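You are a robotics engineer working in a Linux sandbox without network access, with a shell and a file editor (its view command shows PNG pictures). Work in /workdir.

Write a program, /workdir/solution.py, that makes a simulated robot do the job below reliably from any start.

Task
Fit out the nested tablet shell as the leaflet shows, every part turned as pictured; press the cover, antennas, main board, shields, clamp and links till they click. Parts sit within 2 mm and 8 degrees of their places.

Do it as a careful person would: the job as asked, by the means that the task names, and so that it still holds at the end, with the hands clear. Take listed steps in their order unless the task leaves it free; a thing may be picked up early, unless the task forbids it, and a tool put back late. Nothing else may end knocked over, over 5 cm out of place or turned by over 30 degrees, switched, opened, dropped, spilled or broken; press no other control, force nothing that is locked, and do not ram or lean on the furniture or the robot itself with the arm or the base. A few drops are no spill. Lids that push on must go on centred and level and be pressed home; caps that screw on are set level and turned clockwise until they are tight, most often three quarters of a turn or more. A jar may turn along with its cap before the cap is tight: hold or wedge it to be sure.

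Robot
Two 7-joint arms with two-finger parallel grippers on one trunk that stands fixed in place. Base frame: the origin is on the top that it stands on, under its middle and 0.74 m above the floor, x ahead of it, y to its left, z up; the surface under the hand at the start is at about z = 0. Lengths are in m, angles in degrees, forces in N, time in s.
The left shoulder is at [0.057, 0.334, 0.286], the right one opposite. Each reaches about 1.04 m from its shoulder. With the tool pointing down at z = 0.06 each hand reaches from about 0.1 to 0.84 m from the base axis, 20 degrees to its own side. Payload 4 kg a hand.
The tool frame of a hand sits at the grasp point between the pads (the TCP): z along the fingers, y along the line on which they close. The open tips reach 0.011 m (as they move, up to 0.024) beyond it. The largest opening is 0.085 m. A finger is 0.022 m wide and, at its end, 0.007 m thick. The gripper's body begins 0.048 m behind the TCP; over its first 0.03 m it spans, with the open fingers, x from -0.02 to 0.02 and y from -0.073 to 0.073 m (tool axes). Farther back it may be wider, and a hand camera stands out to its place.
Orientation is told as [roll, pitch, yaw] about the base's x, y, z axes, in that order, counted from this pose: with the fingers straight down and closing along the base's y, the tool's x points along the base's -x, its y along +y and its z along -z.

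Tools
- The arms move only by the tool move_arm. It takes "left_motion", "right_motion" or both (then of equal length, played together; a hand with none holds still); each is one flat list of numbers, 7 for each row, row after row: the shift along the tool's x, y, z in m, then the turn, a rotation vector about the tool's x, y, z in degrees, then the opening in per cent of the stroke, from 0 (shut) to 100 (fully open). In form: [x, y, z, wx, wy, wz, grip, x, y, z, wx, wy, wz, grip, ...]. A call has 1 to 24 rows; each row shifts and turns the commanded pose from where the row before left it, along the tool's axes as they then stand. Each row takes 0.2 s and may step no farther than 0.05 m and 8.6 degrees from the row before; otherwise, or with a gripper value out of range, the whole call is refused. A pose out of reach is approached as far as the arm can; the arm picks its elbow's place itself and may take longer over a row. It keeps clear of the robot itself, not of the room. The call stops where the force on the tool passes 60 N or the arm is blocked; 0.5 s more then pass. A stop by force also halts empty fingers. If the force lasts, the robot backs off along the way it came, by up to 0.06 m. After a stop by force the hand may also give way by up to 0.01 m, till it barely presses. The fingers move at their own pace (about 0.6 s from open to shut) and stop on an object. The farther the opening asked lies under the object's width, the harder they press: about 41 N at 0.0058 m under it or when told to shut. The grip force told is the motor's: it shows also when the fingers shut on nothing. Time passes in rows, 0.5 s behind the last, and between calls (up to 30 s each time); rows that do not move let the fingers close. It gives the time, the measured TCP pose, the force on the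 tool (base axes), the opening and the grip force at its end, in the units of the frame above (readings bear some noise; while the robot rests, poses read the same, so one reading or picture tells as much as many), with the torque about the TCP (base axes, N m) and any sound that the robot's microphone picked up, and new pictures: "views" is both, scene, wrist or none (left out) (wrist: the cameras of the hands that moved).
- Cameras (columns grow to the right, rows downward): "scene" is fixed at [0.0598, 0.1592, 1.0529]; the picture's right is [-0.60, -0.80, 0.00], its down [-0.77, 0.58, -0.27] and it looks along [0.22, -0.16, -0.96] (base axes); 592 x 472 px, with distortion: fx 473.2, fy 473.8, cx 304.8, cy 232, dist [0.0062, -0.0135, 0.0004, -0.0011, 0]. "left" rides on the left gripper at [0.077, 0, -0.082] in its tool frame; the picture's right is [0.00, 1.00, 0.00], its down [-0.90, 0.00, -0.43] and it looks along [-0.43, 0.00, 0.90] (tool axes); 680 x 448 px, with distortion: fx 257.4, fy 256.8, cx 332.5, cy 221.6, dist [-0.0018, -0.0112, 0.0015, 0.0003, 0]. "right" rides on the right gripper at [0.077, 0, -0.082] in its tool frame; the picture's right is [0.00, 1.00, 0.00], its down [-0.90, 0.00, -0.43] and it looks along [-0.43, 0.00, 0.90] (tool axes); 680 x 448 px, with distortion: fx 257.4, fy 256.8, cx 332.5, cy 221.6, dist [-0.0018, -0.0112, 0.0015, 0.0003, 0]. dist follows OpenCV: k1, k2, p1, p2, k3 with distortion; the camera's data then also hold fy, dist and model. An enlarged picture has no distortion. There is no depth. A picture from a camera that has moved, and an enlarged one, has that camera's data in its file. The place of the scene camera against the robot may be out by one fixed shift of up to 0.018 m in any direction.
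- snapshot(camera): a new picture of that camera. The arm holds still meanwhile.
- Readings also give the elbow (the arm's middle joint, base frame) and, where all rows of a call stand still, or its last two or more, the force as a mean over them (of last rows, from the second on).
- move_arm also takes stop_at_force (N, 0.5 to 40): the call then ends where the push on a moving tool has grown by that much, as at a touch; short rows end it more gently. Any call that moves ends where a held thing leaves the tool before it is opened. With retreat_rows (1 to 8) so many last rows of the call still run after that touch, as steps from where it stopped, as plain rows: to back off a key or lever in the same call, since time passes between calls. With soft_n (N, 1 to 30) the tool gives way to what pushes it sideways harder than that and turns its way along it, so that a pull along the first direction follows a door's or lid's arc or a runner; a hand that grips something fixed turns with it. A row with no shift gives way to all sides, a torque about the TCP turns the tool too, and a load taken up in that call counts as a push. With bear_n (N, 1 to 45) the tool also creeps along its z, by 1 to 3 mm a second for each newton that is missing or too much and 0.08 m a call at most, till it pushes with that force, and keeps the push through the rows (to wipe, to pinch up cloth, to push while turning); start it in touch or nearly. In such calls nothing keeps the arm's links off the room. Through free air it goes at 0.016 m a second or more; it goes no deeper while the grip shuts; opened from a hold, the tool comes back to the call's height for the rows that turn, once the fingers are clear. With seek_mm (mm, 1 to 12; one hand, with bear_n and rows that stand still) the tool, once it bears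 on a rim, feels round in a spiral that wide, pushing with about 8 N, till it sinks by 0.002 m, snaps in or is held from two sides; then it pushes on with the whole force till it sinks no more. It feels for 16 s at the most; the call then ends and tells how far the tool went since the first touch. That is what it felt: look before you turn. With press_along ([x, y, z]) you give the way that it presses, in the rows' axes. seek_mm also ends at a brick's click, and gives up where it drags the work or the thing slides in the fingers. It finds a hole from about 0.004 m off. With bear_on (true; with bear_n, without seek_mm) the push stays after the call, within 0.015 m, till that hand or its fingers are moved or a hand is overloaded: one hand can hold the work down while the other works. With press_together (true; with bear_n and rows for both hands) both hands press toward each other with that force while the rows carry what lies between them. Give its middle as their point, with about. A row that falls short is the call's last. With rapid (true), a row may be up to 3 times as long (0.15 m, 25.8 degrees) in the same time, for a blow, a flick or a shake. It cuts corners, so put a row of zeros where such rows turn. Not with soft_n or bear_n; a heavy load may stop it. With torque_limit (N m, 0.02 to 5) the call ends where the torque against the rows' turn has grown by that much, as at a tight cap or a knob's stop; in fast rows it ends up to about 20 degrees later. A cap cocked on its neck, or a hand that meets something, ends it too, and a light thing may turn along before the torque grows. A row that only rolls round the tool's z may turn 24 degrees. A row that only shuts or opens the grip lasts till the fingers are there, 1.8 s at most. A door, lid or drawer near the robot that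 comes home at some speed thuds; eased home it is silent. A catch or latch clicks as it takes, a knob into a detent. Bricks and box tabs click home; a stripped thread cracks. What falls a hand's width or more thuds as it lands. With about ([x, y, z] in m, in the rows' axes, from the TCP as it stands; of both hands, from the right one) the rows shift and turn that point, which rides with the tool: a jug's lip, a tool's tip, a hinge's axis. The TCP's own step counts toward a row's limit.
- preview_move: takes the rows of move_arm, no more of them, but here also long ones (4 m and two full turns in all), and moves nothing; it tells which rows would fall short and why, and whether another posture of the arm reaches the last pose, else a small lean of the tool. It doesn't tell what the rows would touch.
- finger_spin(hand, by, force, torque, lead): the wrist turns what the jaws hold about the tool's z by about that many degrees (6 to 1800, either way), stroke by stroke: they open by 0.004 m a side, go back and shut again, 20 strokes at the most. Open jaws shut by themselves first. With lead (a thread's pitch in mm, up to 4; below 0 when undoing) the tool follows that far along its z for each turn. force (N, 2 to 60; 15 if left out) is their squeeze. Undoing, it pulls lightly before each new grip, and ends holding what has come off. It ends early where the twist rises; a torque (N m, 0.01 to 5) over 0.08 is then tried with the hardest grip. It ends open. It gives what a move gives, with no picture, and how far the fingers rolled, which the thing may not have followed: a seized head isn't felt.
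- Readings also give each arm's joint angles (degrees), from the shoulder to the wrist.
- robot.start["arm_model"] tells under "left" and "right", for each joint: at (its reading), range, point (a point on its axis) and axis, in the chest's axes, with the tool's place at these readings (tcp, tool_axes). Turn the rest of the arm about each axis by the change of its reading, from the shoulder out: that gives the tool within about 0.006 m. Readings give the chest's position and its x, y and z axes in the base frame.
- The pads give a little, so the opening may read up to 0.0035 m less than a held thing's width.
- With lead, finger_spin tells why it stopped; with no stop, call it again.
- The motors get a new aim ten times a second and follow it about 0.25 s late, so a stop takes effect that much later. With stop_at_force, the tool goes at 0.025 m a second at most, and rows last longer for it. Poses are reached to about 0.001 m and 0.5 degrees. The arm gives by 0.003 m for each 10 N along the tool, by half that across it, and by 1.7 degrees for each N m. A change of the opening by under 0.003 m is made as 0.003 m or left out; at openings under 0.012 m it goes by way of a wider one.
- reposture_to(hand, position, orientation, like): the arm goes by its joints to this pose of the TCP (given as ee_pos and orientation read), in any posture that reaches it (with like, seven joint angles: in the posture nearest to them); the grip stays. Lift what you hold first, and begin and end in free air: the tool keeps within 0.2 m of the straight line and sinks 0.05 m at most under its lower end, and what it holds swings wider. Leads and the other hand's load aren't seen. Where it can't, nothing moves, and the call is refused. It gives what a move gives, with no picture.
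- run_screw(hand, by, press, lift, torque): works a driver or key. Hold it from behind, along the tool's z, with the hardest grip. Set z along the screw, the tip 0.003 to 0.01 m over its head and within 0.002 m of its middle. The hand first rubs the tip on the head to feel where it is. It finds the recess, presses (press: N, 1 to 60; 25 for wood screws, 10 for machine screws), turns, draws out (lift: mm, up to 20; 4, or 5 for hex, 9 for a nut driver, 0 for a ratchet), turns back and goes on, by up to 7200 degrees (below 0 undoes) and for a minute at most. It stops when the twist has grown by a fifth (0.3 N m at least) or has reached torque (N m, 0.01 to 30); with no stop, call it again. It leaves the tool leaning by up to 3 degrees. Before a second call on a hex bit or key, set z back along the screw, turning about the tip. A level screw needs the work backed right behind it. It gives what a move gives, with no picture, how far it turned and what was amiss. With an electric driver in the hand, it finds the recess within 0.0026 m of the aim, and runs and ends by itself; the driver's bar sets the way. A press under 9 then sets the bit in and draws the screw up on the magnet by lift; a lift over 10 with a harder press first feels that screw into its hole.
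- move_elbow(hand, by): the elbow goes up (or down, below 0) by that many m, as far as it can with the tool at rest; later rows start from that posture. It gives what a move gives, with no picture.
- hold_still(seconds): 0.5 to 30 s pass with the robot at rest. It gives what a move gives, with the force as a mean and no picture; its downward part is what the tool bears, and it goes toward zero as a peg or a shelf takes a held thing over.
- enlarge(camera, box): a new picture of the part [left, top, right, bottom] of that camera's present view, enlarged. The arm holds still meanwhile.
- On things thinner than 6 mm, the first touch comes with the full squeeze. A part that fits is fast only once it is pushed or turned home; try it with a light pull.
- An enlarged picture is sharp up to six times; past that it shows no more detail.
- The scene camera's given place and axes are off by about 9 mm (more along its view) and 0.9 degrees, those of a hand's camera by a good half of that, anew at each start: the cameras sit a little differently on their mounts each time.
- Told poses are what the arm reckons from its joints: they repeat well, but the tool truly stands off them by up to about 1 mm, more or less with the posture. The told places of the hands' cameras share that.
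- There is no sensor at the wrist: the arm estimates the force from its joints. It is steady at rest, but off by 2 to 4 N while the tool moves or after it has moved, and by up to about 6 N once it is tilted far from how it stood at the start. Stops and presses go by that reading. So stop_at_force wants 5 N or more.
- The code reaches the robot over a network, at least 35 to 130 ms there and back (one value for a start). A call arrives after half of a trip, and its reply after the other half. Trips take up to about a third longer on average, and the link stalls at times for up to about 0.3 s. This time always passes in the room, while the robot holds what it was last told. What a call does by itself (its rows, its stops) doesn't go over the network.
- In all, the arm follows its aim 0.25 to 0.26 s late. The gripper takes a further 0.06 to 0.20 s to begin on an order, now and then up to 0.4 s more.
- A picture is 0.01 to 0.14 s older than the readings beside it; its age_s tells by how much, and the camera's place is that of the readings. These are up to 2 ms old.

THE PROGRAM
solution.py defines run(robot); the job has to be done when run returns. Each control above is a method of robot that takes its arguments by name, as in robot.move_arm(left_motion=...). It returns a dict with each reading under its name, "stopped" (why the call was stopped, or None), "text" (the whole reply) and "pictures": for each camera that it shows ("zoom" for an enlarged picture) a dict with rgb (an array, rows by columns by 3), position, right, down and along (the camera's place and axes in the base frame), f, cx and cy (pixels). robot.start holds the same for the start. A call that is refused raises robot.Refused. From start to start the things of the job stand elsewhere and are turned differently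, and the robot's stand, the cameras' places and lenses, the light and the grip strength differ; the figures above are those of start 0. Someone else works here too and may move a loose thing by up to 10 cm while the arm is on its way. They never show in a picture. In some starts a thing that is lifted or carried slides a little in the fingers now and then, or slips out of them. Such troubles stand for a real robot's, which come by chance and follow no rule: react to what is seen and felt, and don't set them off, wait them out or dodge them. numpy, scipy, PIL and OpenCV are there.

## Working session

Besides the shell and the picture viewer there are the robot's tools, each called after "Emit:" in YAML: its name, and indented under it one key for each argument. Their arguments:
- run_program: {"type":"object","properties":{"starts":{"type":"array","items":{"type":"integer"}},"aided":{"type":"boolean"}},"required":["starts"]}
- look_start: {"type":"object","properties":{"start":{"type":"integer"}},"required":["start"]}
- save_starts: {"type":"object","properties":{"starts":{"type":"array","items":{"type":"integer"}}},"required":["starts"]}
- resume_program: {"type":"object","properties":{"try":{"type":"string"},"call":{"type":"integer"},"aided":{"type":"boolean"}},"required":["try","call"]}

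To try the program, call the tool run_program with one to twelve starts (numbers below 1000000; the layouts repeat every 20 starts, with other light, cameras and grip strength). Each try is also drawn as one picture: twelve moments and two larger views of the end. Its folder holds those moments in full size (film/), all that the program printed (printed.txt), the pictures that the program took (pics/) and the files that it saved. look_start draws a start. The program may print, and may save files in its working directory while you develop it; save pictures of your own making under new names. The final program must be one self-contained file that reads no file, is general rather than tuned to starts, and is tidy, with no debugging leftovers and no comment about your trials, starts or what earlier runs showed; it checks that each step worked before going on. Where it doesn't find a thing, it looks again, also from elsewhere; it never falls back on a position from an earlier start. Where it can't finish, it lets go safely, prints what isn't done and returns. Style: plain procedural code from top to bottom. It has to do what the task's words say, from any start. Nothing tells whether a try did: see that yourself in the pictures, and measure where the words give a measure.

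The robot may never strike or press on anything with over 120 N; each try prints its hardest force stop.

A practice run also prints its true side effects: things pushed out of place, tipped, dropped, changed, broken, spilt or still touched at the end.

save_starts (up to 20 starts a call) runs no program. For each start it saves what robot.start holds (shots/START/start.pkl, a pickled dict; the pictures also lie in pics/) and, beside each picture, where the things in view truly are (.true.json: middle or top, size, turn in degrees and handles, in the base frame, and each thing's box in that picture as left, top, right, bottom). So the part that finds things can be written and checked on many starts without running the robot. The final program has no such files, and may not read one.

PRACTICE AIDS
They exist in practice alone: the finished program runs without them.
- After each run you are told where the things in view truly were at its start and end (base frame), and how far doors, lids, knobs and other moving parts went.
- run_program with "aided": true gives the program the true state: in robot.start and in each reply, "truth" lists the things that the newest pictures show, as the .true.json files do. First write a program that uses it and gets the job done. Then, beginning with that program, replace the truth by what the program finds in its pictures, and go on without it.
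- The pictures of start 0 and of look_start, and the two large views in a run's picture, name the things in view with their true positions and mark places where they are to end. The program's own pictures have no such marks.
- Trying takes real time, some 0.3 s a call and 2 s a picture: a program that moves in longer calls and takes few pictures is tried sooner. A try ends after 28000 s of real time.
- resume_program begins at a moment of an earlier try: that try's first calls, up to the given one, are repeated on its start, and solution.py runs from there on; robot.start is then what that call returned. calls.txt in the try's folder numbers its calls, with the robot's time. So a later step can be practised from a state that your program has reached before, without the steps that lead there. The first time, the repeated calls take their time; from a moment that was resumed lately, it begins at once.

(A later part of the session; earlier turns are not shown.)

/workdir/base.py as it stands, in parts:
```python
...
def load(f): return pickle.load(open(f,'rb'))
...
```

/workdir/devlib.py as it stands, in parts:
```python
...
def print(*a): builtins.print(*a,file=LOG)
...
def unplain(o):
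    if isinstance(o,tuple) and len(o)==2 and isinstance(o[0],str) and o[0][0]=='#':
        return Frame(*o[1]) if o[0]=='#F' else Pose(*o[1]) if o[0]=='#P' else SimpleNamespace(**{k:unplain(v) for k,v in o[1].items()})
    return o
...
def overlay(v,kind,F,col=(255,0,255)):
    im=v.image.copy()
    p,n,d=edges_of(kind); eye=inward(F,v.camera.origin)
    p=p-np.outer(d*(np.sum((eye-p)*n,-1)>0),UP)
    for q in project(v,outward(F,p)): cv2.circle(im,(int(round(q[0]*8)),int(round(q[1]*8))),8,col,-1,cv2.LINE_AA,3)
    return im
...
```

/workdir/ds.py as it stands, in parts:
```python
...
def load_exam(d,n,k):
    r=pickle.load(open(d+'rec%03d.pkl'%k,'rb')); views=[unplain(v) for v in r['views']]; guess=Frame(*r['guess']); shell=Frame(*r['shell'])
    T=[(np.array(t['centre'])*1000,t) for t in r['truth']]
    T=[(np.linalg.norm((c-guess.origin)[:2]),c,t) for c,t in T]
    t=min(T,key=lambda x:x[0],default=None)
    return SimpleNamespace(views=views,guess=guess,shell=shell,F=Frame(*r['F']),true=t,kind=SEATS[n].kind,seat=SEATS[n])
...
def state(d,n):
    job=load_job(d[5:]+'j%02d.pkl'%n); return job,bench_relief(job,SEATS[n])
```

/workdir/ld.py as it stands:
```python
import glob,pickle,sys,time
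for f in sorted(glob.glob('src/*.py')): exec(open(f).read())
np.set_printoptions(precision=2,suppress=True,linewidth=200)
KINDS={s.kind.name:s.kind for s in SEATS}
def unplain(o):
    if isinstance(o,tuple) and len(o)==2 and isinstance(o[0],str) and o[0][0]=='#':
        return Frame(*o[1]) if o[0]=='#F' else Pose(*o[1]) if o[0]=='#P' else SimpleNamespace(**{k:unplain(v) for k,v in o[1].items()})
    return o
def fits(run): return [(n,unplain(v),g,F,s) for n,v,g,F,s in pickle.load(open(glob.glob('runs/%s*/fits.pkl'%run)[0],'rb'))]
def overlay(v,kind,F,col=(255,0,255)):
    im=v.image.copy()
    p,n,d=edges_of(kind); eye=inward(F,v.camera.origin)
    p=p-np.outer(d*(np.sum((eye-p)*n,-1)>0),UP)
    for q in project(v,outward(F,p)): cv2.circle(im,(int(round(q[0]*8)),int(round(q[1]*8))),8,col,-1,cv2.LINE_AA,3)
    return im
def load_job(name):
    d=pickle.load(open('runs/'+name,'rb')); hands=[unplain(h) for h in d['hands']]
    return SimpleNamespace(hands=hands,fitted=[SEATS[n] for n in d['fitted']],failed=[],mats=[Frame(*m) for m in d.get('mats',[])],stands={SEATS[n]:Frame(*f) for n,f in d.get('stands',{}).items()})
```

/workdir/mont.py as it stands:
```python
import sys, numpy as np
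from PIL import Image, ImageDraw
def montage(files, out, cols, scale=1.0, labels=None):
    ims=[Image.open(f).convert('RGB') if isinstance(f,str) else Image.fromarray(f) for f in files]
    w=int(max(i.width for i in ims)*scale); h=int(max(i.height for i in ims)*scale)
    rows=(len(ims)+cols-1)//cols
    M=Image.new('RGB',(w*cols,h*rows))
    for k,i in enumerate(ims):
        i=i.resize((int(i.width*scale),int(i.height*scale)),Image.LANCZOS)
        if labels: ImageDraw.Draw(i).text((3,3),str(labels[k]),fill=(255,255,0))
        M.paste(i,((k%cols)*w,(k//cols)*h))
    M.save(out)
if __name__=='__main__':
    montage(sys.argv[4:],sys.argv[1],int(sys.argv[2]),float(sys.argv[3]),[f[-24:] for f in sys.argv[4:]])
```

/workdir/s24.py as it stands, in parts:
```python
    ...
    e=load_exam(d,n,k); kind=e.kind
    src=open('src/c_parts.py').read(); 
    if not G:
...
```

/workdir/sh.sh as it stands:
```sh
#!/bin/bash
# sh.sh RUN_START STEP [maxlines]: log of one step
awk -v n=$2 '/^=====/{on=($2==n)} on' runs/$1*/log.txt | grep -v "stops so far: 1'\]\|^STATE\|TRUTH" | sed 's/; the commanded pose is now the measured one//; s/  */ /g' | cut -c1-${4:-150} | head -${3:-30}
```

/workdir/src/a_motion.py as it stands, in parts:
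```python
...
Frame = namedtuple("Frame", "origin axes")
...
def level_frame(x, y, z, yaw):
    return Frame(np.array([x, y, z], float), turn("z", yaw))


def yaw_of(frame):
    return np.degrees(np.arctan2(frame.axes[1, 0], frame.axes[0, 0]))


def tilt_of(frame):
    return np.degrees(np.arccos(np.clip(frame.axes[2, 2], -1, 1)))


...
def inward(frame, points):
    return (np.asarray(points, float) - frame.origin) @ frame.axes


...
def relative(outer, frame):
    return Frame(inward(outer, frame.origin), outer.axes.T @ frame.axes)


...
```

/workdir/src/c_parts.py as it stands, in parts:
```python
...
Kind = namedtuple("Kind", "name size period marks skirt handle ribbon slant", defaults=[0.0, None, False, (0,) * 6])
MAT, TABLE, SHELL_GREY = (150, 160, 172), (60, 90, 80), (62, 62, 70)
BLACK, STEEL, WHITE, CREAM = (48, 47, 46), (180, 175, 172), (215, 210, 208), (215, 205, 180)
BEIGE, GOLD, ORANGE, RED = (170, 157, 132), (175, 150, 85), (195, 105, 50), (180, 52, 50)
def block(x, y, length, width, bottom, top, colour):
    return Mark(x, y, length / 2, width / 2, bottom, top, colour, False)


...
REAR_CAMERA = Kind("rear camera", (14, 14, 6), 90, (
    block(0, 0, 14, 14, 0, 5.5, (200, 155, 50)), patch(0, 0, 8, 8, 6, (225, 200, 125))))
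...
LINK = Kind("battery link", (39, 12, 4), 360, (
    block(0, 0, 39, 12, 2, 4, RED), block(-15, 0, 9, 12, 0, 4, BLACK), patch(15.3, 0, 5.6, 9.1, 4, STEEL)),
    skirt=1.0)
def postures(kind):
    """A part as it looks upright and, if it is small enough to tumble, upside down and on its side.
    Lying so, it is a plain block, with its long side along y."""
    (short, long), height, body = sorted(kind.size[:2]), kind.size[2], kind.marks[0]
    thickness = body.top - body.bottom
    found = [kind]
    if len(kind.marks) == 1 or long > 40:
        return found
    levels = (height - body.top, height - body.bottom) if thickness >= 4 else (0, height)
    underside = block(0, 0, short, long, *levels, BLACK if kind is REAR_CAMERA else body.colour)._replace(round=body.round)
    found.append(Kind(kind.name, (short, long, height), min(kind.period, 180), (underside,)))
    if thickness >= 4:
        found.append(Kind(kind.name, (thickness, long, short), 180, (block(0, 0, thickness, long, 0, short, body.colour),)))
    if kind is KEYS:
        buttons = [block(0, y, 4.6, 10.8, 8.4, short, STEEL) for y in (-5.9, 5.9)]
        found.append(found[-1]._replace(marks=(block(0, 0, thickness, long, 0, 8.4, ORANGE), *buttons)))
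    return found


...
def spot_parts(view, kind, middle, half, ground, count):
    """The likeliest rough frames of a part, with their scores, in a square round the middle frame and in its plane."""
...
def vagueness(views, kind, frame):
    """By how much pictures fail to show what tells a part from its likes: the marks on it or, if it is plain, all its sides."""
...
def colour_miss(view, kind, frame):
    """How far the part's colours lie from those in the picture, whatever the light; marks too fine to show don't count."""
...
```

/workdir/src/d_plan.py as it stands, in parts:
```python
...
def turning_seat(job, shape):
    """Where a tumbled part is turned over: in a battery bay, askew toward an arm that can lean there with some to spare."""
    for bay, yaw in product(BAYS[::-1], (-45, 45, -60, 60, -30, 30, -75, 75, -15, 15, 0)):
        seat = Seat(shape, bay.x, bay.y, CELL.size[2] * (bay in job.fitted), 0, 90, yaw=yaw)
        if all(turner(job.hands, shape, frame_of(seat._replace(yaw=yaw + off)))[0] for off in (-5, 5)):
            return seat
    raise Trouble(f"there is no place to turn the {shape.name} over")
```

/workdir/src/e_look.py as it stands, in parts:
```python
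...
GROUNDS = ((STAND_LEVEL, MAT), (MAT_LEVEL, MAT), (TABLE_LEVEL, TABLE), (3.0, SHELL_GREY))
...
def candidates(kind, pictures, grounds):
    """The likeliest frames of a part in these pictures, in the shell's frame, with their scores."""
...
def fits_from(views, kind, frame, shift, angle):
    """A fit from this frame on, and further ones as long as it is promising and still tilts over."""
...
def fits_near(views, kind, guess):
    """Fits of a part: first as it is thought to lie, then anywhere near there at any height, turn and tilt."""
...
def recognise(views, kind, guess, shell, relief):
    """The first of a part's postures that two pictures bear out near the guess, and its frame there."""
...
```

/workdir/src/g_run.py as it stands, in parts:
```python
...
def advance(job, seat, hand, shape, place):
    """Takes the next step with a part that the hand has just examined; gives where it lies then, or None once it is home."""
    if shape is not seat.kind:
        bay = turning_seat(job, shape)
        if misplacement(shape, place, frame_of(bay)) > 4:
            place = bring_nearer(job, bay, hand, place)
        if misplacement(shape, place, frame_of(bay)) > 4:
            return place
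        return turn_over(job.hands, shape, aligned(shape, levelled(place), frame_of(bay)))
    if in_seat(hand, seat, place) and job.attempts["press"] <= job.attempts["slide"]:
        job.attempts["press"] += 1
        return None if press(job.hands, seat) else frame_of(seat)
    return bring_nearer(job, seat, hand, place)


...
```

View /workdir/v/t.png

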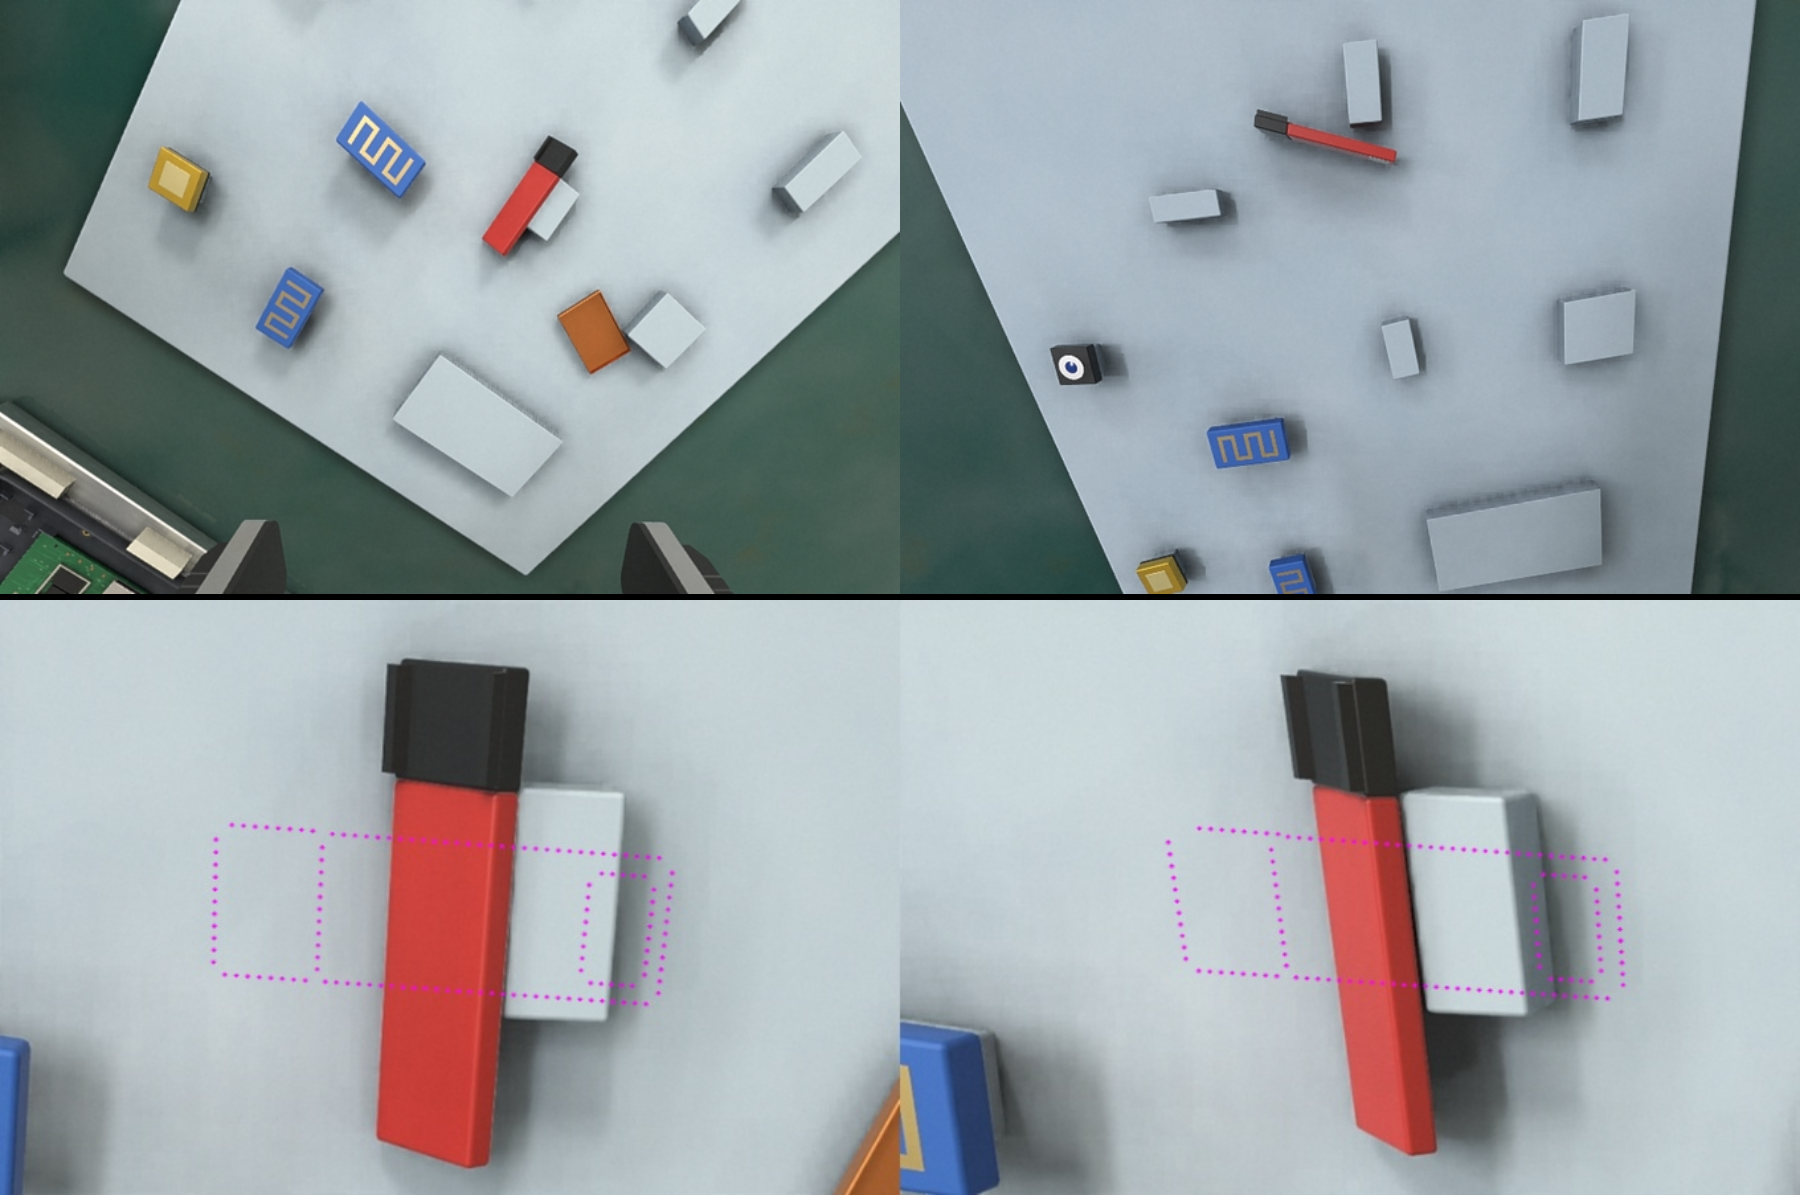

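```bash
cd /workdir && cat ds.py; cat s45.py; cat > s50.py <<'E'
exec(open('ds.py').read())
d='runs/052_start181'
r=pickle.load(open(d+'/rec037.pkl','rb')); views=[unplain(v) for v in r['views']]; guess=Frame(*r['guess']); shell=Frame(*r['shell'])
for shape in postures(LINK):
    fs=sorted(fits_near(views,shape,guess),key=lambda f:-f[0])
    for s,F in fs[:4]: print(shape.size,'%.2f vag %.2f'%(s,vagueness(views,shape,F)),inward(shell,F.origin),'yaw %.0f tilt %.0f'%(yaw_of(relative(shell,F)),tilt_of(F)))
    for v in views:
        print('  spots',[(round(s,2),inward(shell,f.origin).round(),round(yaw_of(relative(shell,f)))) for c in (MAT,TABLE,SHELL_GREY) for s,f in spot_parts(v,shape,level_frame(*guess.origin,0),16,c,1)])
E
python3 s50.py
```

```text
# labelled exam records of a run
from ld import *
import re
KN={'kitted charging board':CHARGING_BOARD,'vibration motor':MOTOR,'headphone jack':JACK,'volume key block':KEYS,'rear camera':REAR_CAMERA,'front camera':FRONT_CAMERA,'battery cell':CELL,'speaker box':SPEAKER,'port cover':COVER,'ribbon clamp':CLAMP,'main board':MAIN_BOARD,'large shield':LARGE_SHIELD,'small shield':SMALL_SHIELD,'antenna':ANTENNA,'battery link':LINK}
def exams(run):
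    for f in sorted(glob.glob('runs/%s*/log.txt'%run)):
        d=f[:-7]
        for blk in open(f).read().split('===== ')[1:]:
            n=int(blk.split()[0]); blk=blk.split('RECHECK')[0]
            for m in re.finditer(r'exam#(\d+) \w sup (-?[\d.]+|-inf)',blk): yield d,n,int(m.group(1)),float(m.group(2))
def load_exam(d,n,k):
    r=pickle.load(open(d+'rec%03d.pkl'%k,'rb')); views=[unplain(v) for v in r['views']]; guess=Frame(*r['guess']); shell=Frame(*r['shell'])
    T=[(np.array(t['centre'])*1000,t) for t in r['truth']]
    T=[(np.linalg.norm((c-guess.origin)[:2]),c,t) for c,t in T]
    t=min(T,key=lambda x:x[0],default=None)
    return SimpleNamespace(views=views,guess=guess,shell=shell,F=Frame(*r['F']),true=t,kind=SEATS[n].kind,seat=SEATS[n])
@lru_cache(maxsize=4)
def state(d,n):
    job=load_job(d[5:]+'j%02d.pkl'%n); return job,bench_relief(job,SEATS[n])
# recogniser benchmark on records with truth near the guess: python3 s45.py MODE part/of
from ds import *
import json
mode=sys.argv[1]; part,of=map(int,sys.argv[2].split('/'))
cv2.setNumThreads(1)
cases=[]
for run in ('041','045','046','047','048'):
  for f in sorted(glob.glob('runs/%s*/log.txt'%run)):
    d=f[:-7]; last=None
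    for blk in open(f).read().split('===== ')[1:]:
        n=int(blk.split()[0]); blk=blk.split('RECHECK')[0]
        for m in re.finditer(r'exam#(\d+) \w sup (\S+) (NONE|DOWN|SIDE|) ?\[.*\| true \[(.*?)\] tilt (\S+) yaw (\S+)',blk):
            k,tilt=int(m.group(1)),float(m.group(5)); off=np.array(m.group(4).split(),float)
            if np.abs(off[:2]).max()>14 or (d,n,tilt,m.group(6))==last or not glob.glob(d+'j%02d.pkl'%n): continue
            last=(d,n,tilt,m.group(6))
            if mode=='tilt' and 5<tilt<70 or mode=='big' and 5<tilt<70 and max(SEATS[n].kind.size)>40 or mode=='flip' and tilt>=70: cases.append((d,n,k,tilt,m.group(3)))
bad=0; T=0
for d,n,k,tilt,was in cases[part::of]:
    e=load_exam(d,n,k); job,relief=state(d,n); t=time.time()
    try: shape,F=recognise(e.views,e.kind,e.guess,e.shell,relief); num=postures(e.kind).index(shape); err=np.linalg.norm(outward(F,UP*shape.size[2]/2)-e.true[1]); r='posture %d tilt %.0f err %.1f'%(num,tilt_of(F),err); ok=err<2.2 and (abs(tilt_of(F)-tilt)<5 and num==0 if tilt<70 else num==1 if tilt>135 else num>1)
    except Missing: r='NONE'; ok=False
    T+=time.time()-t; bad+=not ok
    if not ok or was=='NONE': print(d[5:-1],n,e.kind.name,k,'true',tilt,was,'->',r,'OK' if ok else 'BAD','%.0fs'%(time.time()-t))
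print(len(cases[part::of]),'cases',bad,'bad','%.0fs'%T)
(39, 12, 4) 0.46 vag 0.07 [-342.19    6.26    1.88] yaw 10 tilt 46
(39, 12, 4) 0.34 vag 0.27 [-341.89    6.97   -2.42] yaw 8 tilt 26
(39, 12, 4) 0.34 vag 0.10 [-341.81    6.12   -1.18] yaw 9 tilt 27
(39, 12, 4) 0.33 vag 0.08 [-342.21    6.63   -2.05] yaw 9 tilt 8
  spots [(np.float32(0.82), array([-342.,    8.,   -8.]), 12), (np.float32(0.76), array([-342.,    8.,   -8.]), 12), (np.float32(0.72), array([-342.,    8.,   -8.]), 6)]
  spots [(np.float32(0.66), array([-341.,    7.,   -8.]), 6), (np.float32(0.61), array([-341.,    7.,   -8.]), 0), (np.float32(0.6), array([-341.,    7.,   -8.]), 0)]
(12, 39, 4) 0.59 vag 0.42 [-341.82    7.82  -13.44] yaw 100 tilt 2
(12, 39, 4) 0.59 vag 0.42 [-341.83    7.84  -13.41] yaw 100 tilt 1
(12, 39, 4) 0.59 vag 0.42 [-341.86    7.9   -13.33] yaw 100 tilt 1
(12, 39, 4) 0.58 vag 0.42 [-341.88    7.99  -13.2 ] yaw 100 tilt 2
  spots [(np.float32(0.8), array([-341.,    8.,   -8.]), 102), (np.float32(0.72), array([-341.,    8.,   -8.]), 102), (np.float32(0.71), array([-341.,    8.,   -8.]), 102)]
  spots [(np.float32(0.64), array([-341.,    8.,   -8.]), 102), (np.float32(0.55), array([-340.,    8.,   -8.]), 90), (np.float32(0.56), array([-340.,    8.,   -8.]), 90)]
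```

```bash
cd /workdir && ./sh.sh 052_start183 13 75 | grep -v -E 'CANNOT|preview|nudged|elbow' | cut -c1-200
```

```text
===== 13 small shield
 exam#10 r sup 1.00/1 [-370. 33.6] z 11.0 yaw 159 tilt 0.0 moved 0.6 | true [ 0.5 0. -0.5] tilt 0 yaw -111.0
 carry left grip 270 0 [-0. -0. -0.4] drop 0.7 d 309
 conf#11 sup 1.00 [-0.28 -0.18]
 push [ 0.03 -0.13 -0.57] F [0.3 0. 0.5]
 open 13.0 gap 18.1 sq 20.0 F [ 0.2 -0.1 0.6] t=301.7
 REST [ 19. -31. 0.] 30
 hold 12 0.0 sup0 0.75 sup 0.75 gap 18.1
 shell 5 [ 0.21 -0.38 -0.02] -0.10
 push [-0.07 -0.51 2.2 ] F [-0.9 2.5 3.7]
 open 24.0 gap 24.3 sq 0.0 F [-1.2 1.3 -0.2] t=319.6
 TURN
 carry right grip 0 66.0 [-4.03 0. 10.35] drop 0.0 d 394
 conf#13 sup 0.99 [-0.23 -0.35]
 push [-0.3 -0.11 0.97] F [1.4 1.9 3.6]
 open 23.0 gap 28.1 sq 19.6 F [1.3 1.8 4. ] t=337.5
 push [0. 0.23 0.56] F [2.1 0.9 0.5]
 open 34.0 gap 34.3 sq 0.1 F [ 2. 0.8 -0.1] t=347.4
 stood#14 [(array([-1. , -0. , 11.5]), 98)]
 hover left lean 0
 push [ 0.23 -0.66 0.1 ] F [1.3 0.1 0.9]
 push [ 0.26 -0.39 -0. ] F [-1.1 -0.9 -0.4]
 PREFLIPPED
 exam#15 l sup 0.99/102 DOWN [ 17.9 -32. ] z 13.5 yaw -150 tilt 0.0 moved 10.3 | true [ 4.4 -7.8 10. ] tilt 98 yaw -150.0
 TURN
 carry right grip 0 66.0 [-4.03 0. 10.35] drop 0.0 d 392
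 conf#16 sup 0.98 [-0.3 0.75]
 push [0.3 0.12 1.07] F [0.4 2.9 2.3]
 open 23.0 gap 28.1 sq 19.7 F [0.8 2.3 4.8] t=405.0
 push [-0.07 0.05 0.36] F [1.2 1.7 1.3]
 open 34.0 gap 34.0 sq 0.1 F [ 1.2 1.3 -0.2] t=415.4
 stood#17 [(array([11.1, 1. , 1.5]), 180)]
 hover left lean 0
 push [0.55 0.18 0.1 ] F [-1.7 -0.2 1.4]
 push [0.56 0.44 0.1 ] F [-0.6 0. -0.8]
 exam#18 l sup 1.00/105 DOWN [ 35.5 -21.5] z 13.5 yaw -150 tilt 0.0 moved 11.5 | true [-0.1 0.7 0. ] tilt 180 yaw -150.0
 carry left grip 270 0 [0. 0. 0.3] drop 0.0 d 622
 conf#19 sup 1.00 [0.04 0.33]
 push [-0.39 -0.34 0.03] F [0.2 0.4 1.4]
 open 13.0 gap 18.1 sq 19.5 F [0.1 0.3 1.4] t=472.4
 REST [ 19. -31. 0.] 30
 hold 20 0.0 sup0 0.74 sup 0.74 gap 18.1
 shell 5 [-0.22 -0.41 -0.1 ] -0.08
 push [ 0. -0.23 1.7 ] F [0. 2.9 3.5]
 open 24.0 gap 24.0 sq 0.1 F [ 0.4 1.6 -0.2] t=482.9
 TURN
 carry right grip 0 66.0 [-4.03 0. 10.35] drop 0.0 d 394
 conf#21 sup 0.94 [-0.42 -0.43]
 push [0.22 0.15 1.07] F [0.9 2.7 2.9]
 open 23.0 gap 28.1 sq 20.2 F [0.9 2.5 5. ] t=500.5
 push [-0.6 -0.17 0.26] F [1.7 1.2 2.8]
 open 34.0 gap 34.0 sq 0.1 F [1.9 1.7 0.5] t=510.4
```

```bash
cd /workdir && cp -r src bak_src_052 && python3 - <<'E'
def sub(f,a,b):
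    s=open(f).read(); assert s.count(a)==1,(f,a,s.count(a)); open(f,'w').write(s.replace(a,b))
sub('src/c_parts.py','''    levels = (height - body.top, height - body.bottom) if thickness >= 4 else (0, height)
    underside = block(0, 0, short, long, *levels, BLACK if kind is REAR_CAMERA else body.colour)._replace(round=body.round)
''','''    if kind is LINK:
        return found + [Kind(kind.name, (plug, long, top), 360,
                             (block(0, 0, strip, long, 0, level, RED), block(0, 15, plug, 9, 0, top, BLACK)))
                        for strip, level, plug, top in ((short, thickness, short, height), (thickness, short, height, short))]
    colour = BLACK if kind is REAR_CAMERA else body.colour
    underside = block(0, 0, short, long, height - body.top, height - body.bottom, colour)._replace(round=body.round)
''')
E
cat > s51.py <<'E'
exec(open('ds.py').read())
for f in ('052_start181/over11','052_start190/over10','052_start190/over11','052_start190/over14','052_start190/over15','052_start190/over26'):
    d=pickle.load(open('runs/%s.pkl'%f,'rb')); pics=[(unplain(h),unplain(v),m,hf) for h,v,m,hf in d['pics']]
    print(f)
    for n,shape in enumerate(postures(LINK)):
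        c=sorted(candidates(shape,pics,GROUNDS[min(n,1):]),key=lambda c:-c[0])[:2]
        print('  ',n,[(round(float(s),2),F.origin.round(),round(yaw_of(F))) for s,F in c])
E
python3 s51.py; python3 s50.py | grep -v spots
```

```text
052_start181/over11
   0 [(0.46, array([-341.,    8.,   -2.]), 13), (0.46, array([-343.,    9.,   -9.]), 12)]
   1 [(1.46, array([-343.,    9.,   -8.]), 103), (1.4, array([-341.,    9.,    3.]), 102)]
   2 [(0.7, array([-341.,    5.,  -14.]), 100), (0.63, array([-344.,   13.,  -14.]), 107)]
052_start190/over10
   0 [(-0.24, array([-215.,  -90.,    2.]), 114), (-0.45, array([-215.,  -90.,    2.]), -66)]
   1 [(-0.37, array([-357.,  -27.,   -9.]), 177), (-0.41, array([-356.,  -27.,  -13.]), 4)]
   2 [(1.72, array([-358.,  -27.,  -13.]), 168), (1.57, array([-357.,  -26.,   -9.]), 168)]
052_start190/over11
   0 [(-0.47, array([-360.,  -26.,   -2.]), 86), (-0.61, array([-361.,  -24.,   -2.]), -98)]
   1 [(-0.7, array([-356.,  -21.,   -9.]), -3), (-0.7, array([-356.,  -11.,   -9.]), 167)]
   2 [(1.8, array([-358.,  -31.,    3.]), 168), (1.78, array([-357.,  -24.,  -13.]), 167)]
052_start190/over14
   0 [(-0.5, array([-356.,  -27.,   -2.]), -92), (-0.61, array([-364.,  -34.,    2.]), -102)]
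   1 [(-0.28, array([-361.,  -27.,   -9.]), 168), (-0.3, array([-361.,  -27.,   -9.]), -11)]
   2 [(1.65, array([-356.,  -27.,  -13.]), 166), (1.57, array([-357.,  -26.,   -9.]), 166)]
052_start190/over15
   0 [(-0.42, array([-359.,  -25.,   -1.]), 95), (-0.49, array([-360.,  -25.,  -10.]), -86)]
   1 [(-0.58, array([-355.,  -25.,   -9.]), 6), (-0.62, array([-355.,  -24.,  -14.]), 5)]
   2 [(1.66, array([-358.,  -28.,    3.]), 168), (1.62, array([-358.,  -25.,  -13.]), 167)]
052_start190/over26
   0 [(-0.42, array([-359.,  -25.,  -10.]), 96), (-0.47, array([-356.,  -26.,   -2.]), 87)]
   1 [(-0.59, array([-358.,  -28.,    3.]), 8), (-0.6, array([-355.,  -26.,   -8.]), 5)]
   2 [(1.8, array([-357.,  -25.,    3.]), 168), (1.73, array([-357.,  -26.,   -8.]), 168)]
(39, 12, 4) 0.46 vag 0.07 [-342.19    6.26    1.88] yaw 10 tilt 46
(39, 12, 4) 0.34 vag 0.27 [-341.89    6.97   -2.42] yaw 8 tilt 26
(39, 12, 4) 0.34 vag 0.10 [-341.81    6.12   -1.18] yaw 9 tilt 27
(39, 12, 4) 0.33 vag 0.08 [-342.21    6.63   -2.05] yaw 9 tilt 8
(12, 39, 4) 0.73 vag 0.00 [-342.03    9.14  -15.08] yaw 99 tilt 40
(12, 39, 4) 0.71 vag 0.00 [-342.01    9.16  -15.16] yaw 99 tilt 39
(12, 39, 4) 0.70 vag 0.00 [-341.89    9.16  -15.33] yaw 100 tilt 40
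(12, 39, 4) 0.70 vag 0.00 [-341.88    9.17  -15.35] yaw 100 tilt 39
(4, 39, 12) 0.86 vag 0.00 [-341.52    3.9    -7.01] yaw 99 tilt 46
(4, 39, 12) 0.86 vag 0.00 [-341.53    3.9    -7.01] yaw 99 tilt 46
(4, 39, 12) 0.83 vag 0.00 [-341.71    3.86   -6.88] yaw 101 tilt 46
(4, 39, 12) 0.83 vag 0.00 [-341.53    3.9    -7.01] yaw 99 tilt 46
```

```bash
cd /workdir && python3 - <<'E'
def sub(f,a,b):
    s=open(f).read(); assert s.count(a)==1,(f,a,s.count(a)); open(f,'w').write(s.replace(a,b))
sub('src/g_run.py','''    if shape is not seat.kind:
        bay = turning_seat(job, shape)
''','''    if shape is not seat.kind:
        shape = shape._replace(period=min(shape.period, 180))
        bay = turning_seat(job, shape)
''')
E
cat > s52.py <<'E'
# link exams that were not plain upright: rerun the recogniser
from ds import *
import sys
part,of=map(int,sys.argv[1].split('/')); cv2.setNumThreads(1)
cases=[]
for run in ('041','045','046','047','048','049','051','052'):
  for f in sorted(glob.glob('runs/%s*/log.txt'%run)):
    d=f[:-7]
    for blk in open(f).read().split('===== ')[1:]:
        n=int(blk.split()[0]); blk=blk.split('RECHECK')[0]
        if n<17 or not glob.glob(d+'j%02d.pkl'%n): continue
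        for m in re.finditer(r'exam#(\d+) \w sup (\S+) (NONE|DOWN|SIDE|) ?(\[.*?\] z \S+ yaw \S+ tilt (\S+))',blk):
            if m.group(3) or float(m.group(5))>12: cases.append((d,n,int(m.group(1)),m.group(2),m.group(3),m.group(4)))
for d,n,k,s,was,where in cases[part::of]:
    e=load_exam(d,n,k); job,relief=state(d,n); t=time.time()
    try:
        shape,F=recognise(e.views,e.kind,e.guess,e.shell,relief); P=relative(e.shell,F)
        r='%s %s z %.1f yaw %.0f tilt %.0f'%(['UP','DOWN','SIDE'][postures(e.kind).index(shape)],P.origin[:2].round(1),F.origin[2],yaw_of(P),tilt_of(F))
        ims=[overlay(v,shape,F) for v in e.views]
    except Missing: r='NONE'; ims=[v.image for v in e.views]
    cv2.imwrite('v/l_%s_%d.jpg'%(d[5:-1].replace('_start','_'),k),np.hstack([cv2.resize(i,(300,200)) for i in ims])[...,::-1])
    print(d[5:-1],k,s,was or 'UP',where,'->',r,'%.0fs'%(time.time()-t),flush=True)
E
rm -f v/l_*.jpg; (python3 s52.py 0/2 > v/o0.txt &  python3 s52.py 1/2 > v/o1.txt; wait); cat v/o0.txt v/o1.txt | sort | tr -s ' ' | cut -c1-170
```

```text
048_start140 155 1.00/3 UP [-38. -34.9] z 23.3 yaw -6 tilt 21.8 -> UP [-38. -34.9] z 23.3 yaw -6 tilt 22 0s
048_start140 159 1.00/66 DOWN [-53.7 -44.7] z 16.5 yaw 89 tilt 0.0 -> DOWN [-53.7 -44.5] z 18.7 yaw 89 tilt 0 6s
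048_start140 162 0.87/69 DOWN [ 26.1 -26.4] z 23.5 yaw 140 tilt 0.0 -> DOWN [ 25.6 -27.2] z 23.1 yaw 133 tilt 18 10s
048_start140 164 0.78/166 DOWN [ 25.5 -26.1] z 24.3 yaw 139 tilt 0.0 -> DOWN [ 25.2 -25.7] z 25.8 yaw 140 tilt 26 14s
048_start140 167 0.91/65 DOWN [ 26.1 -25.9] z 23.2 yaw 140 tilt 0.0 -> DOWN [ 25.9 -25.7] z 26.0 yaw 140 tilt 0 9s
048_start140 170 0.70/153 NONE [ 26. -25.8] z 21.2 yaw 133 tilt 13.7 -> NONE 20s
048_start140 171 0.92/87 DOWN [ 21.1 -32.4] z 23.3 yaw 134 tilt 0.0 -> DOWN [ 21.1 -32.3] z 25.4 yaw 133 tilt 0 11s
048_start140 173 0.90/177 DOWN [ 21.3 -31.8] z 24.5 yaw 132 tilt 35.2 -> DOWN [ 21.9 -32.1] z 25.0 yaw 133 tilt 14 14s
048_start140 174 0.96/1 UP [ 21.1 -31.1] z 23.7 yaw 131 tilt 43.0 -> DOWN [ 22. -32.] z 24.2 yaw 134 tilt 0 10s
048_start140 176 0.81/64 DOWN [ 19. -27.8] z 26.3 yaw 134 tilt 0.0 -> DOWN [ 19.3 -28.2] z 24.3 yaw 130 tilt 15 10s
048_start140 178 0.86/162 DOWN [ 20.8 -29.8] z 23.0 yaw 135 tilt 9.5 -> DOWN [ 21.3 -30. ] z 25.2 yaw 135 tilt 0 14s
048_start148 144 0.99/20 UP [-38.7 32.3] z 21.8 yaw -0 tilt 17.1 -> UP [-38.7 32.3] z 21.8 yaw -0 tilt 17 4s
048_start148 145 0.86/173 DOWN [-302.5 -0.9] z 5.0 yaw 101 tilt 0.0 -> DOWN [-302.6 -0.9] z 5.0 yaw 101 tilt 0 15s
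048_start148 147 0.28/89 NONE [-3.3 23.1] z -16.4 yaw 179 tilt 41.4 -> NONE 16s
048_start157 101 0.96/16 UP [-37.5 29.9] z 18.0 yaw 4 tilt 15.9 -> UP [-37.5 29.9] z 18.0 yaw 4 tilt 16 3s
048_start157 102 0.94/21 UP [-39.3 30.2] z 17.9 yaw 5 tilt 14.8 -> UP [-39.3 30.2] z 17.9 yaw 5 tilt 15 3s
048_start157 103 0.99/5 UP [-38.9 31.8] z 18.3 yaw 4 tilt 13.9 -> UP [-38.9 31.8] z 18.3 yaw 4 tilt 14 0s
048_start157 105 0.99/13 UP [-40.4 35.6] z 17.1 yaw 6 tilt 12.2 -> UP [-40.4 35.6] z 17.1 yaw 6 tilt 12 3s
048_start157 109 0.99/2 UP [-38.3 32.2] z 16.7 yaw 4 tilt 12.6 -> UP [-38.3 32.2] z 16.7 yaw 4 tilt 13 0s
048_start157 110 0.99/2 UP [-39. 31.5] z 16.6 yaw 4 tilt 13.0 -> UP [-39. 31.5] z 16.6 yaw 4 tilt 13 0s
048_start157 111 0.99/1 UP [-38.7 32. ] z 17.3 yaw 4 tilt 12.9 -> UP [-38.7 32. ] z 17.3 yaw 4 tilt 13 0s
048_start157 113 1.00/4 UP [-39.2 32.3] z 17.6 yaw 3 tilt 12.1 -> UP [-39.2 32.3] z 17.6 yaw 3 tilt 12 0s
048_start157 118 0.97/1 UP [-37.8 30.6] z 17.3 yaw -1 tilt 12.5 -> UP [-37.8 30.6] z 17.3 yaw -1 tilt 13 0s
048_start157 121 0.99/3 UP [-36.9 34.2] z 17.5 yaw -2 tilt 14.5 -> UP [-36.9 34.2] z 17.5 yaw -2 tilt 14 0s
051_start163 105 0.86/129 DOWN [-383.3 -20.5] z 8.1 yaw -149 tilt 50.4 -> DOWN [-382.5 -19.9] z 9.6 yaw 32 tilt 39 9s
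051_start163 107 0.96/117 DOWN [-380.6 -18.8] z 5.0 yaw -147 tilt 0.0 -> DOWN [-380.6 -18.8] z 5.0 yaw 33 tilt 0 17s
052_start181 30 0.90/1 UP [-151.1 29.3] z 4.4 yaw 29 tilt 12.6 -> UP [-151.1 29.3] z 4.4 yaw 29 tilt 13 0s
052_start181 37 0.59/130 NONE [-341.8 7.8] z 0.1 yaw 100 tilt 1.5 -> SIDE [-341.5 3.9] z 6.5 yaw 99 tilt 46 19s
052_start181 38 0.57/120 NONE [-342.5 7.6] z -0.5 yaw 100 tilt 1.5 -> SIDE [-341.7 3.8] z 6.1 yaw 100 tilt 46 23s
052_start181 39 0.37/89 NONE [372.1 -42.2] z 14.5 yaw -112 tilt 3.0 -> NONE 16s
052_start181 41 0.92/160 NONE [-37.8 33. ] z 16.7 yaw 90 tilt 10.3 -> DOWN [-46.8 33.4] z 19.2 yaw 91 tilt 0 17s
052_start181 42 0.63/123 NONE [-342.1 6.9] z 1.7 yaw 98 tilt 50.9 -> DOWN [-342.6 8.8] z 9.2 yaw 100 tilt 44 13s
052_start183 101 0.93/3 UP [-140.3 18.6] z 5.8 yaw 20 tilt 19.5 -> UP [-140.3 18.6] z 5.8 yaw 20 tilt 19 0s
052_start183 108 0.91/81 DOWN [-269. -49.8] z 9.5 yaw 122 tilt 15.9 -> DOWN [-269.3 -50. ] z 10.6 yaw 121 tilt 16 7s
052_start184 36 0.90/38 UP [-72. 42.9] z 16.0 yaw 3 tilt 26.5 -> UP [-72. 42.9] z 16.0 yaw 3 tilt 26 5s
052_start184 37 0.92/1 UP [-72. 43.4] z 15.9 yaw 3 tilt 26.9 -> UP [-72. 43.4] z 15.9 yaw 3 tilt 27 0s
052_start188 29 1.00/21 UP [-89.7 22.6] z 19.0 yaw -2 tilt 15.3 -> UP [-89.7 22.6] z 19.0 yaw -2 tilt 15 3s
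052_start197 82 0.96/3 UP [-143.5 35.7] z 4.8 yaw -2 tilt 17.7 -> UP [-143.5 35.7] z 4.8 yaw -2 tilt 18 0s
```

```bash
cd /workdir && python3 mont.py v/t.png 3 1.0 v/l_048_140_{159,162,164,167,170,171,173,174,176,178}.jpg v/l_048_148_{145,147}.jpg v/l_051_163_{105,107}.jpg v/l_052_181_{37,41,42}.jpg v/l_052_183_108.jpg
```

```text
(no output)
```

View /workdir/v/t.png

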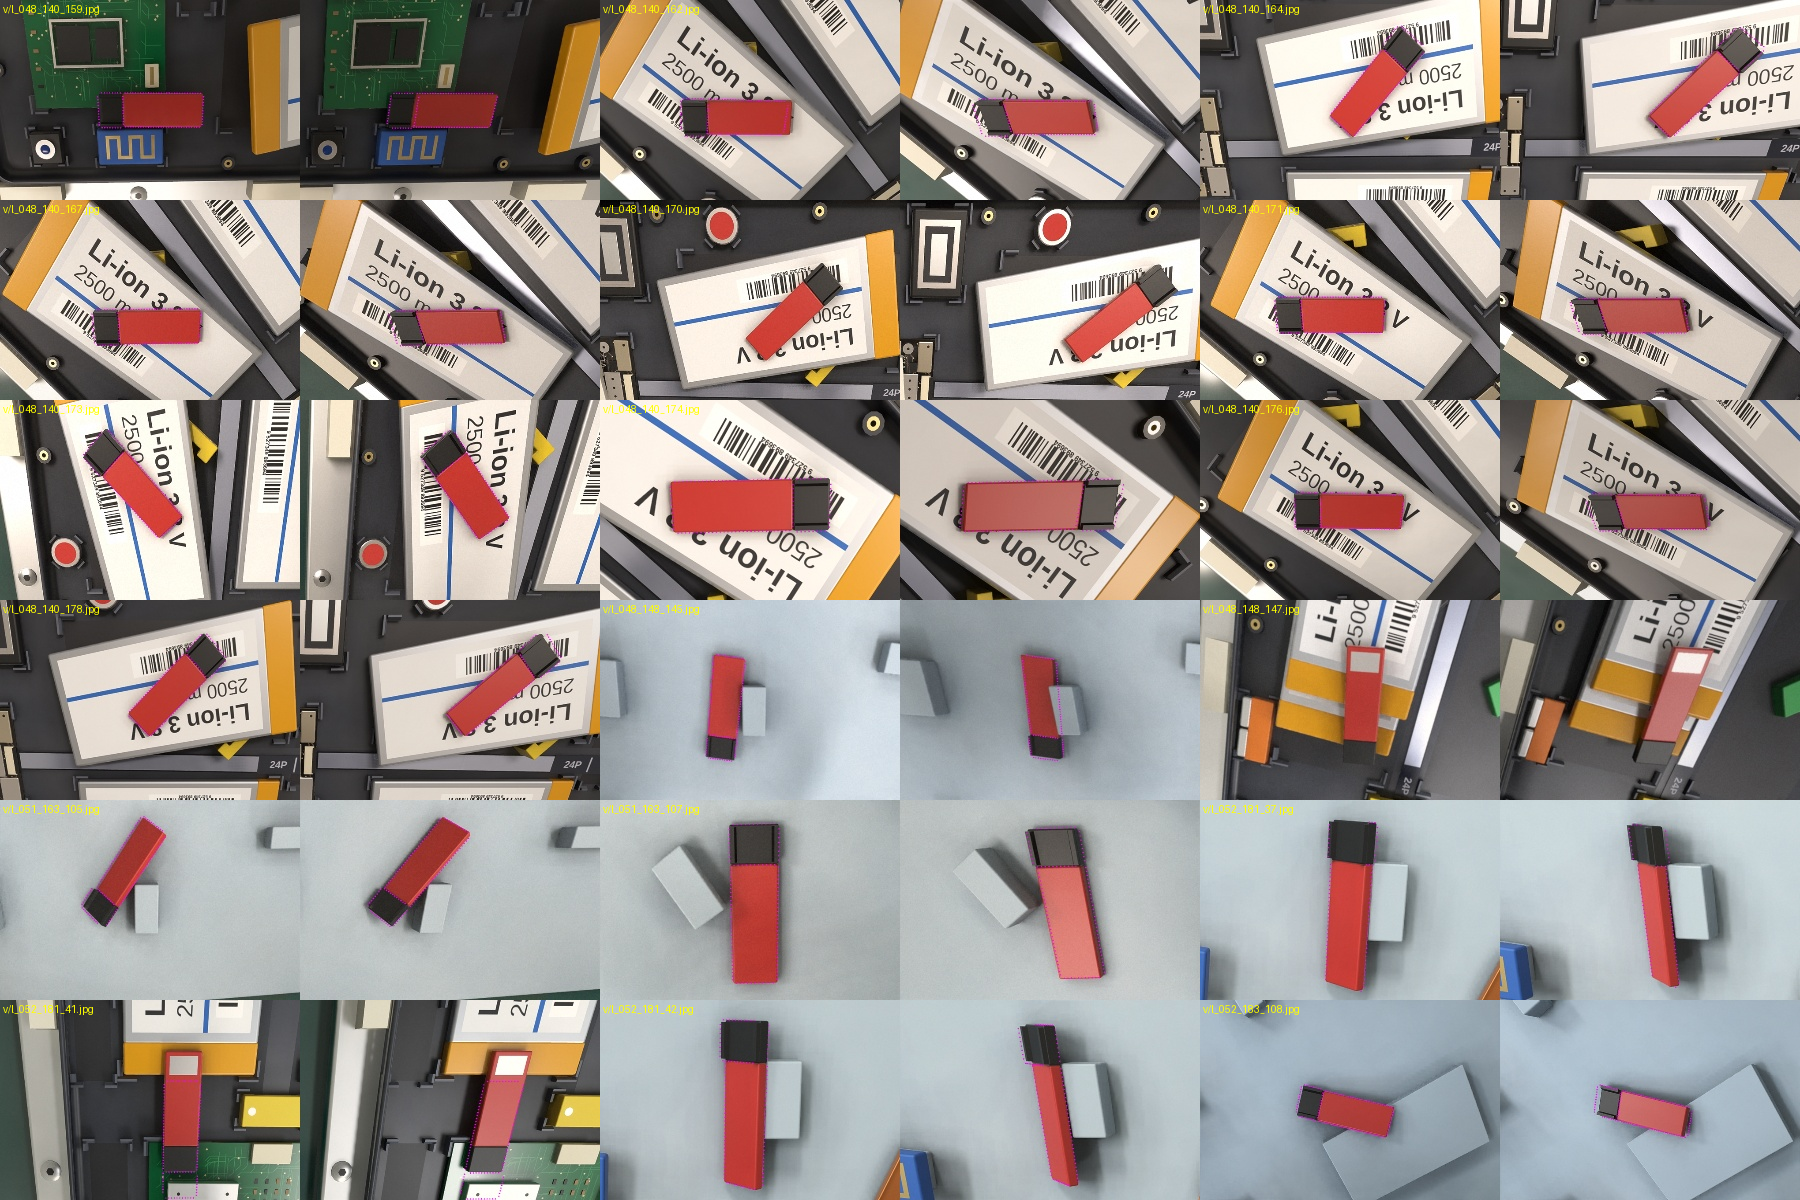

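```bash
cd /workdir && cat > s50.py <<'E'
exec(open('ds.py').read())
d,k=sys.argv[1],int(sys.argv[2]); kind=KINDS[sys.argv[3]]
r=pickle.load(open('runs/'+d+'/rec%03d.pkl'%k,'rb')); views=[unplain(v) for v in r['views']]; guess=Frame(*r['guess']); shell=Frame(*r['shell'])
print('guess',inward(shell,guess.origin),yaw_of(relative(shell,guess)))
for shape in postures(kind):
    fs=sorted(fits_near(views,shape,guess),key=lambda f:-f[0])
    for s,F in fs[:3]: print(shape.size,'%.2f vag %.2f col %.2f'%(s,vagueness(views,shape,F),min(colour_miss(v,shape,F) for v in views)),inward(shell,F.origin),'yaw %.0f tilt %.0f'%(yaw_of(relative(shell,F)),tilt_of(F)))
    for v in views:
        print('  spots',[(round(float(s),2),inward(shell,f.origin).round(),round(yaw_of(relative(shell,f)))) for c in (MAT,TABLE,SHELL_GREY) for s,f in spot_parts(v,shape,level_frame(*guess.origin,0),16,c,1)])
E
python3 s50.py 052_start181 41 "battery link"
```

```text
guess [-38.85  43.74 -14.5 ] 0.34761433018196175
(39, 12, 4) 0.39 vag 0.29 col 0.32 [-42.67  32.28   4.14] yaw 0 tilt 31
(39, 12, 4) 0.38 vag 0.26 col 0.32 [-41.79  32.62   3.03] yaw 1 tilt 16
(39, 12, 4) 0.30 vag 0.18 col 0.32 [-40.28  32.49  -7.83] yaw 2 tilt 24
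  spots [(0.59, array([-42.,  32., -14.]), 6), (0.67, array([-42.,  32., -14.]), 6), (0.65, array([-42.,  32., -14.]), 6)]
  spots [(0.45, array([-45.,  28., -14.]), -114), (0.43, array([-45.,  28., -14.]), -102), (0.46, array([-45.,  28., -14.]), -102)]
(12, 39, 4) 0.75 vag 0.00 col 0.16 [-46.65  33.57   6.02] yaw 90 tilt 2
(12, 39, 4) 0.74 vag 0.02 col 0.08 [-38.21  33.23   5.53] yaw 89 tilt 19
(12, 39, 4) 0.73 vag 0.00 col 0.08 [-38.22  33.27   5.62] yaw 90 tilt 18
  spots [(0.64, array([-45.,  32., -14.]), 96), (0.69, array([-44.,  32., -14.]), 96), (0.69, array([-45.,  32., -14.]), 96)]
  spots [(0.42, array([-44.,  28., -14.]), 60), (0.42, array([-44.,  28., -14.]), 66), (0.45, array([-44.,  28., -14.]), 66)]
(4, 39, 12) 0.63 vag 0.03 col 0.10 [-41.62  23.68 -35.46] yaw 88 tilt 10
(4, 39, 12) 0.61 vag 0.00 col 0.10 [-42.12  23.87 -34.95] yaw 88 tilt 10
(4, 39, 12) 0.60 vag 0.18 col 0.11 [-40.44  25.74 -31.06] yaw 87 tilt 6
  spots [(0.25, array([-42.,  29., -14.]), 84), (0.32, array([-36.,  28., -14.]), 84), (0.32, array([-42.,  29., -14.]), 84)]
  spots [(0.31, array([-35.,  34., -14.]), 84), (0.34, array([-37.,  33., -14.]), 96), (0.34, array([-37.,  33., -14.]), 96)]
```

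```bash
cd /workdir && cat > s53.py <<'E'
from ds import *
cv2.setNumThreads(1)
cases=[('048_start140',18,k) for k in (159,167,171,174,178)]+[('048_start148',18,145),('051_start163',18,105),('051_start163',18,107),('052_start181',18,37),('052_start181',18,42),('052_start183',18,108)]
def down(level,top,ribs=False):
    m=[block(0,0,12,39,0,level,RED),block(0,15,12,9,0,top,BLACK)]
    return Kind('battery link',(12,39,4),360,tuple(m))
res={}
for d,n,k in cases:
    e=load_exam('runs/'+d+'/',n,k)
    base=down(2.5,3)
    s,F=max(fits_near(e.views,base,e.guess),key=lambda f:f[0])
    out=[]
    for level,top in ((2,4),(2,3),(2.5,3),(3,3),(3,3.5),(3,4)):
        sh=down(level,top); s,G=max(fits_from(e.views,sh,F,2.0,4.0),key=lambda f:f[0]); out.append('%.2f z%.1f t%.0f'%(s,G.origin[2],tilt_of(G)))
    print(d,k,' | '.join(out),flush=True)
E
python3 s53.py
```

```text
048_start140 159 0.91 z18.7 t1 | 0.94 z18.7 t0 | 1.00 z17.4 t4 | 1.00 z17.1 t3 | 1.00 z16.9 t4 | 0.98 z16.7 t4
048_start140 167 0.94 z25.3 t10 | 0.94 z25.3 t9 | 0.96 z24.8 t12 | 0.90 z23.9 t16 | 0.97 z23.9 t17 | 0.98 z23.9 t17
048_start140 171 0.92 z25.1 t8 | 0.96 z25.2 t8 | 0.98 z24.7 t10 | 0.92 z24.4 t14 | 0.96 z23.7 t12 | 0.95 z23.8 t15
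048_start140 174 0.95 z24.5 t9 | 0.97 z24.5 t9 | 0.99 z24.1 t9 | 0.99 z23.6 t9 | 0.97 z23.5 t9 | 0.98 z23.6 t10
048_start140 178 0.89 z24.8 t22 | 0.93 z24.7 t23 | 0.92 z25.2 t30 | 0.89 z23.8 t21 | 0.89 z24.7 t33 | 0.87 z24.4 t27
048_start148 145 0.79 z5.6 t2 | 0.78 z5.6 t1 | 0.89 z4.4 t6 | 0.89 z4.2 t4 | 0.89 z4.0 t5 | 0.85 z3.8 t7
051_start163 105 0.96 z9.3 t43 | 0.96 z6.9 t42 | 0.99 z6.8 t45 | 0.94 z6.6 t48 | 0.93 z8.7 t49 | 0.94 z8.6 t49
051_start163 107 0.99 z5.9 t1 | 0.99 z6.1 t2 | 0.97 z4.4 t4 | 0.99 z4.3 t2 | 0.97 z4.1 t2 | 0.97 z4.7 t3
052_start181 37 0.79 z9.5 t46 | 0.94 z10.1 t44 | 0.88 z10.1 t46 | 0.77 z9.9 t49 | 0.85 z10.0 t49 | 0.85 z9.9 t49
052_start181 42 0.86 z9.1 t44 | 0.94 z9.1 t43 | 0.93 z9.0 t46 | 0.89 z8.9 t49 | 0.92 z9.0 t49 | 0.89 z8.9 t49
052_start183 108 0.89 z11.4 t19 | 0.94 z11.0 t21 | 0.99 z11.1 t20 | 0.97 z10.8 t19 | 0.98 z10.8 t20 | 0.96 z10.6 t20
```

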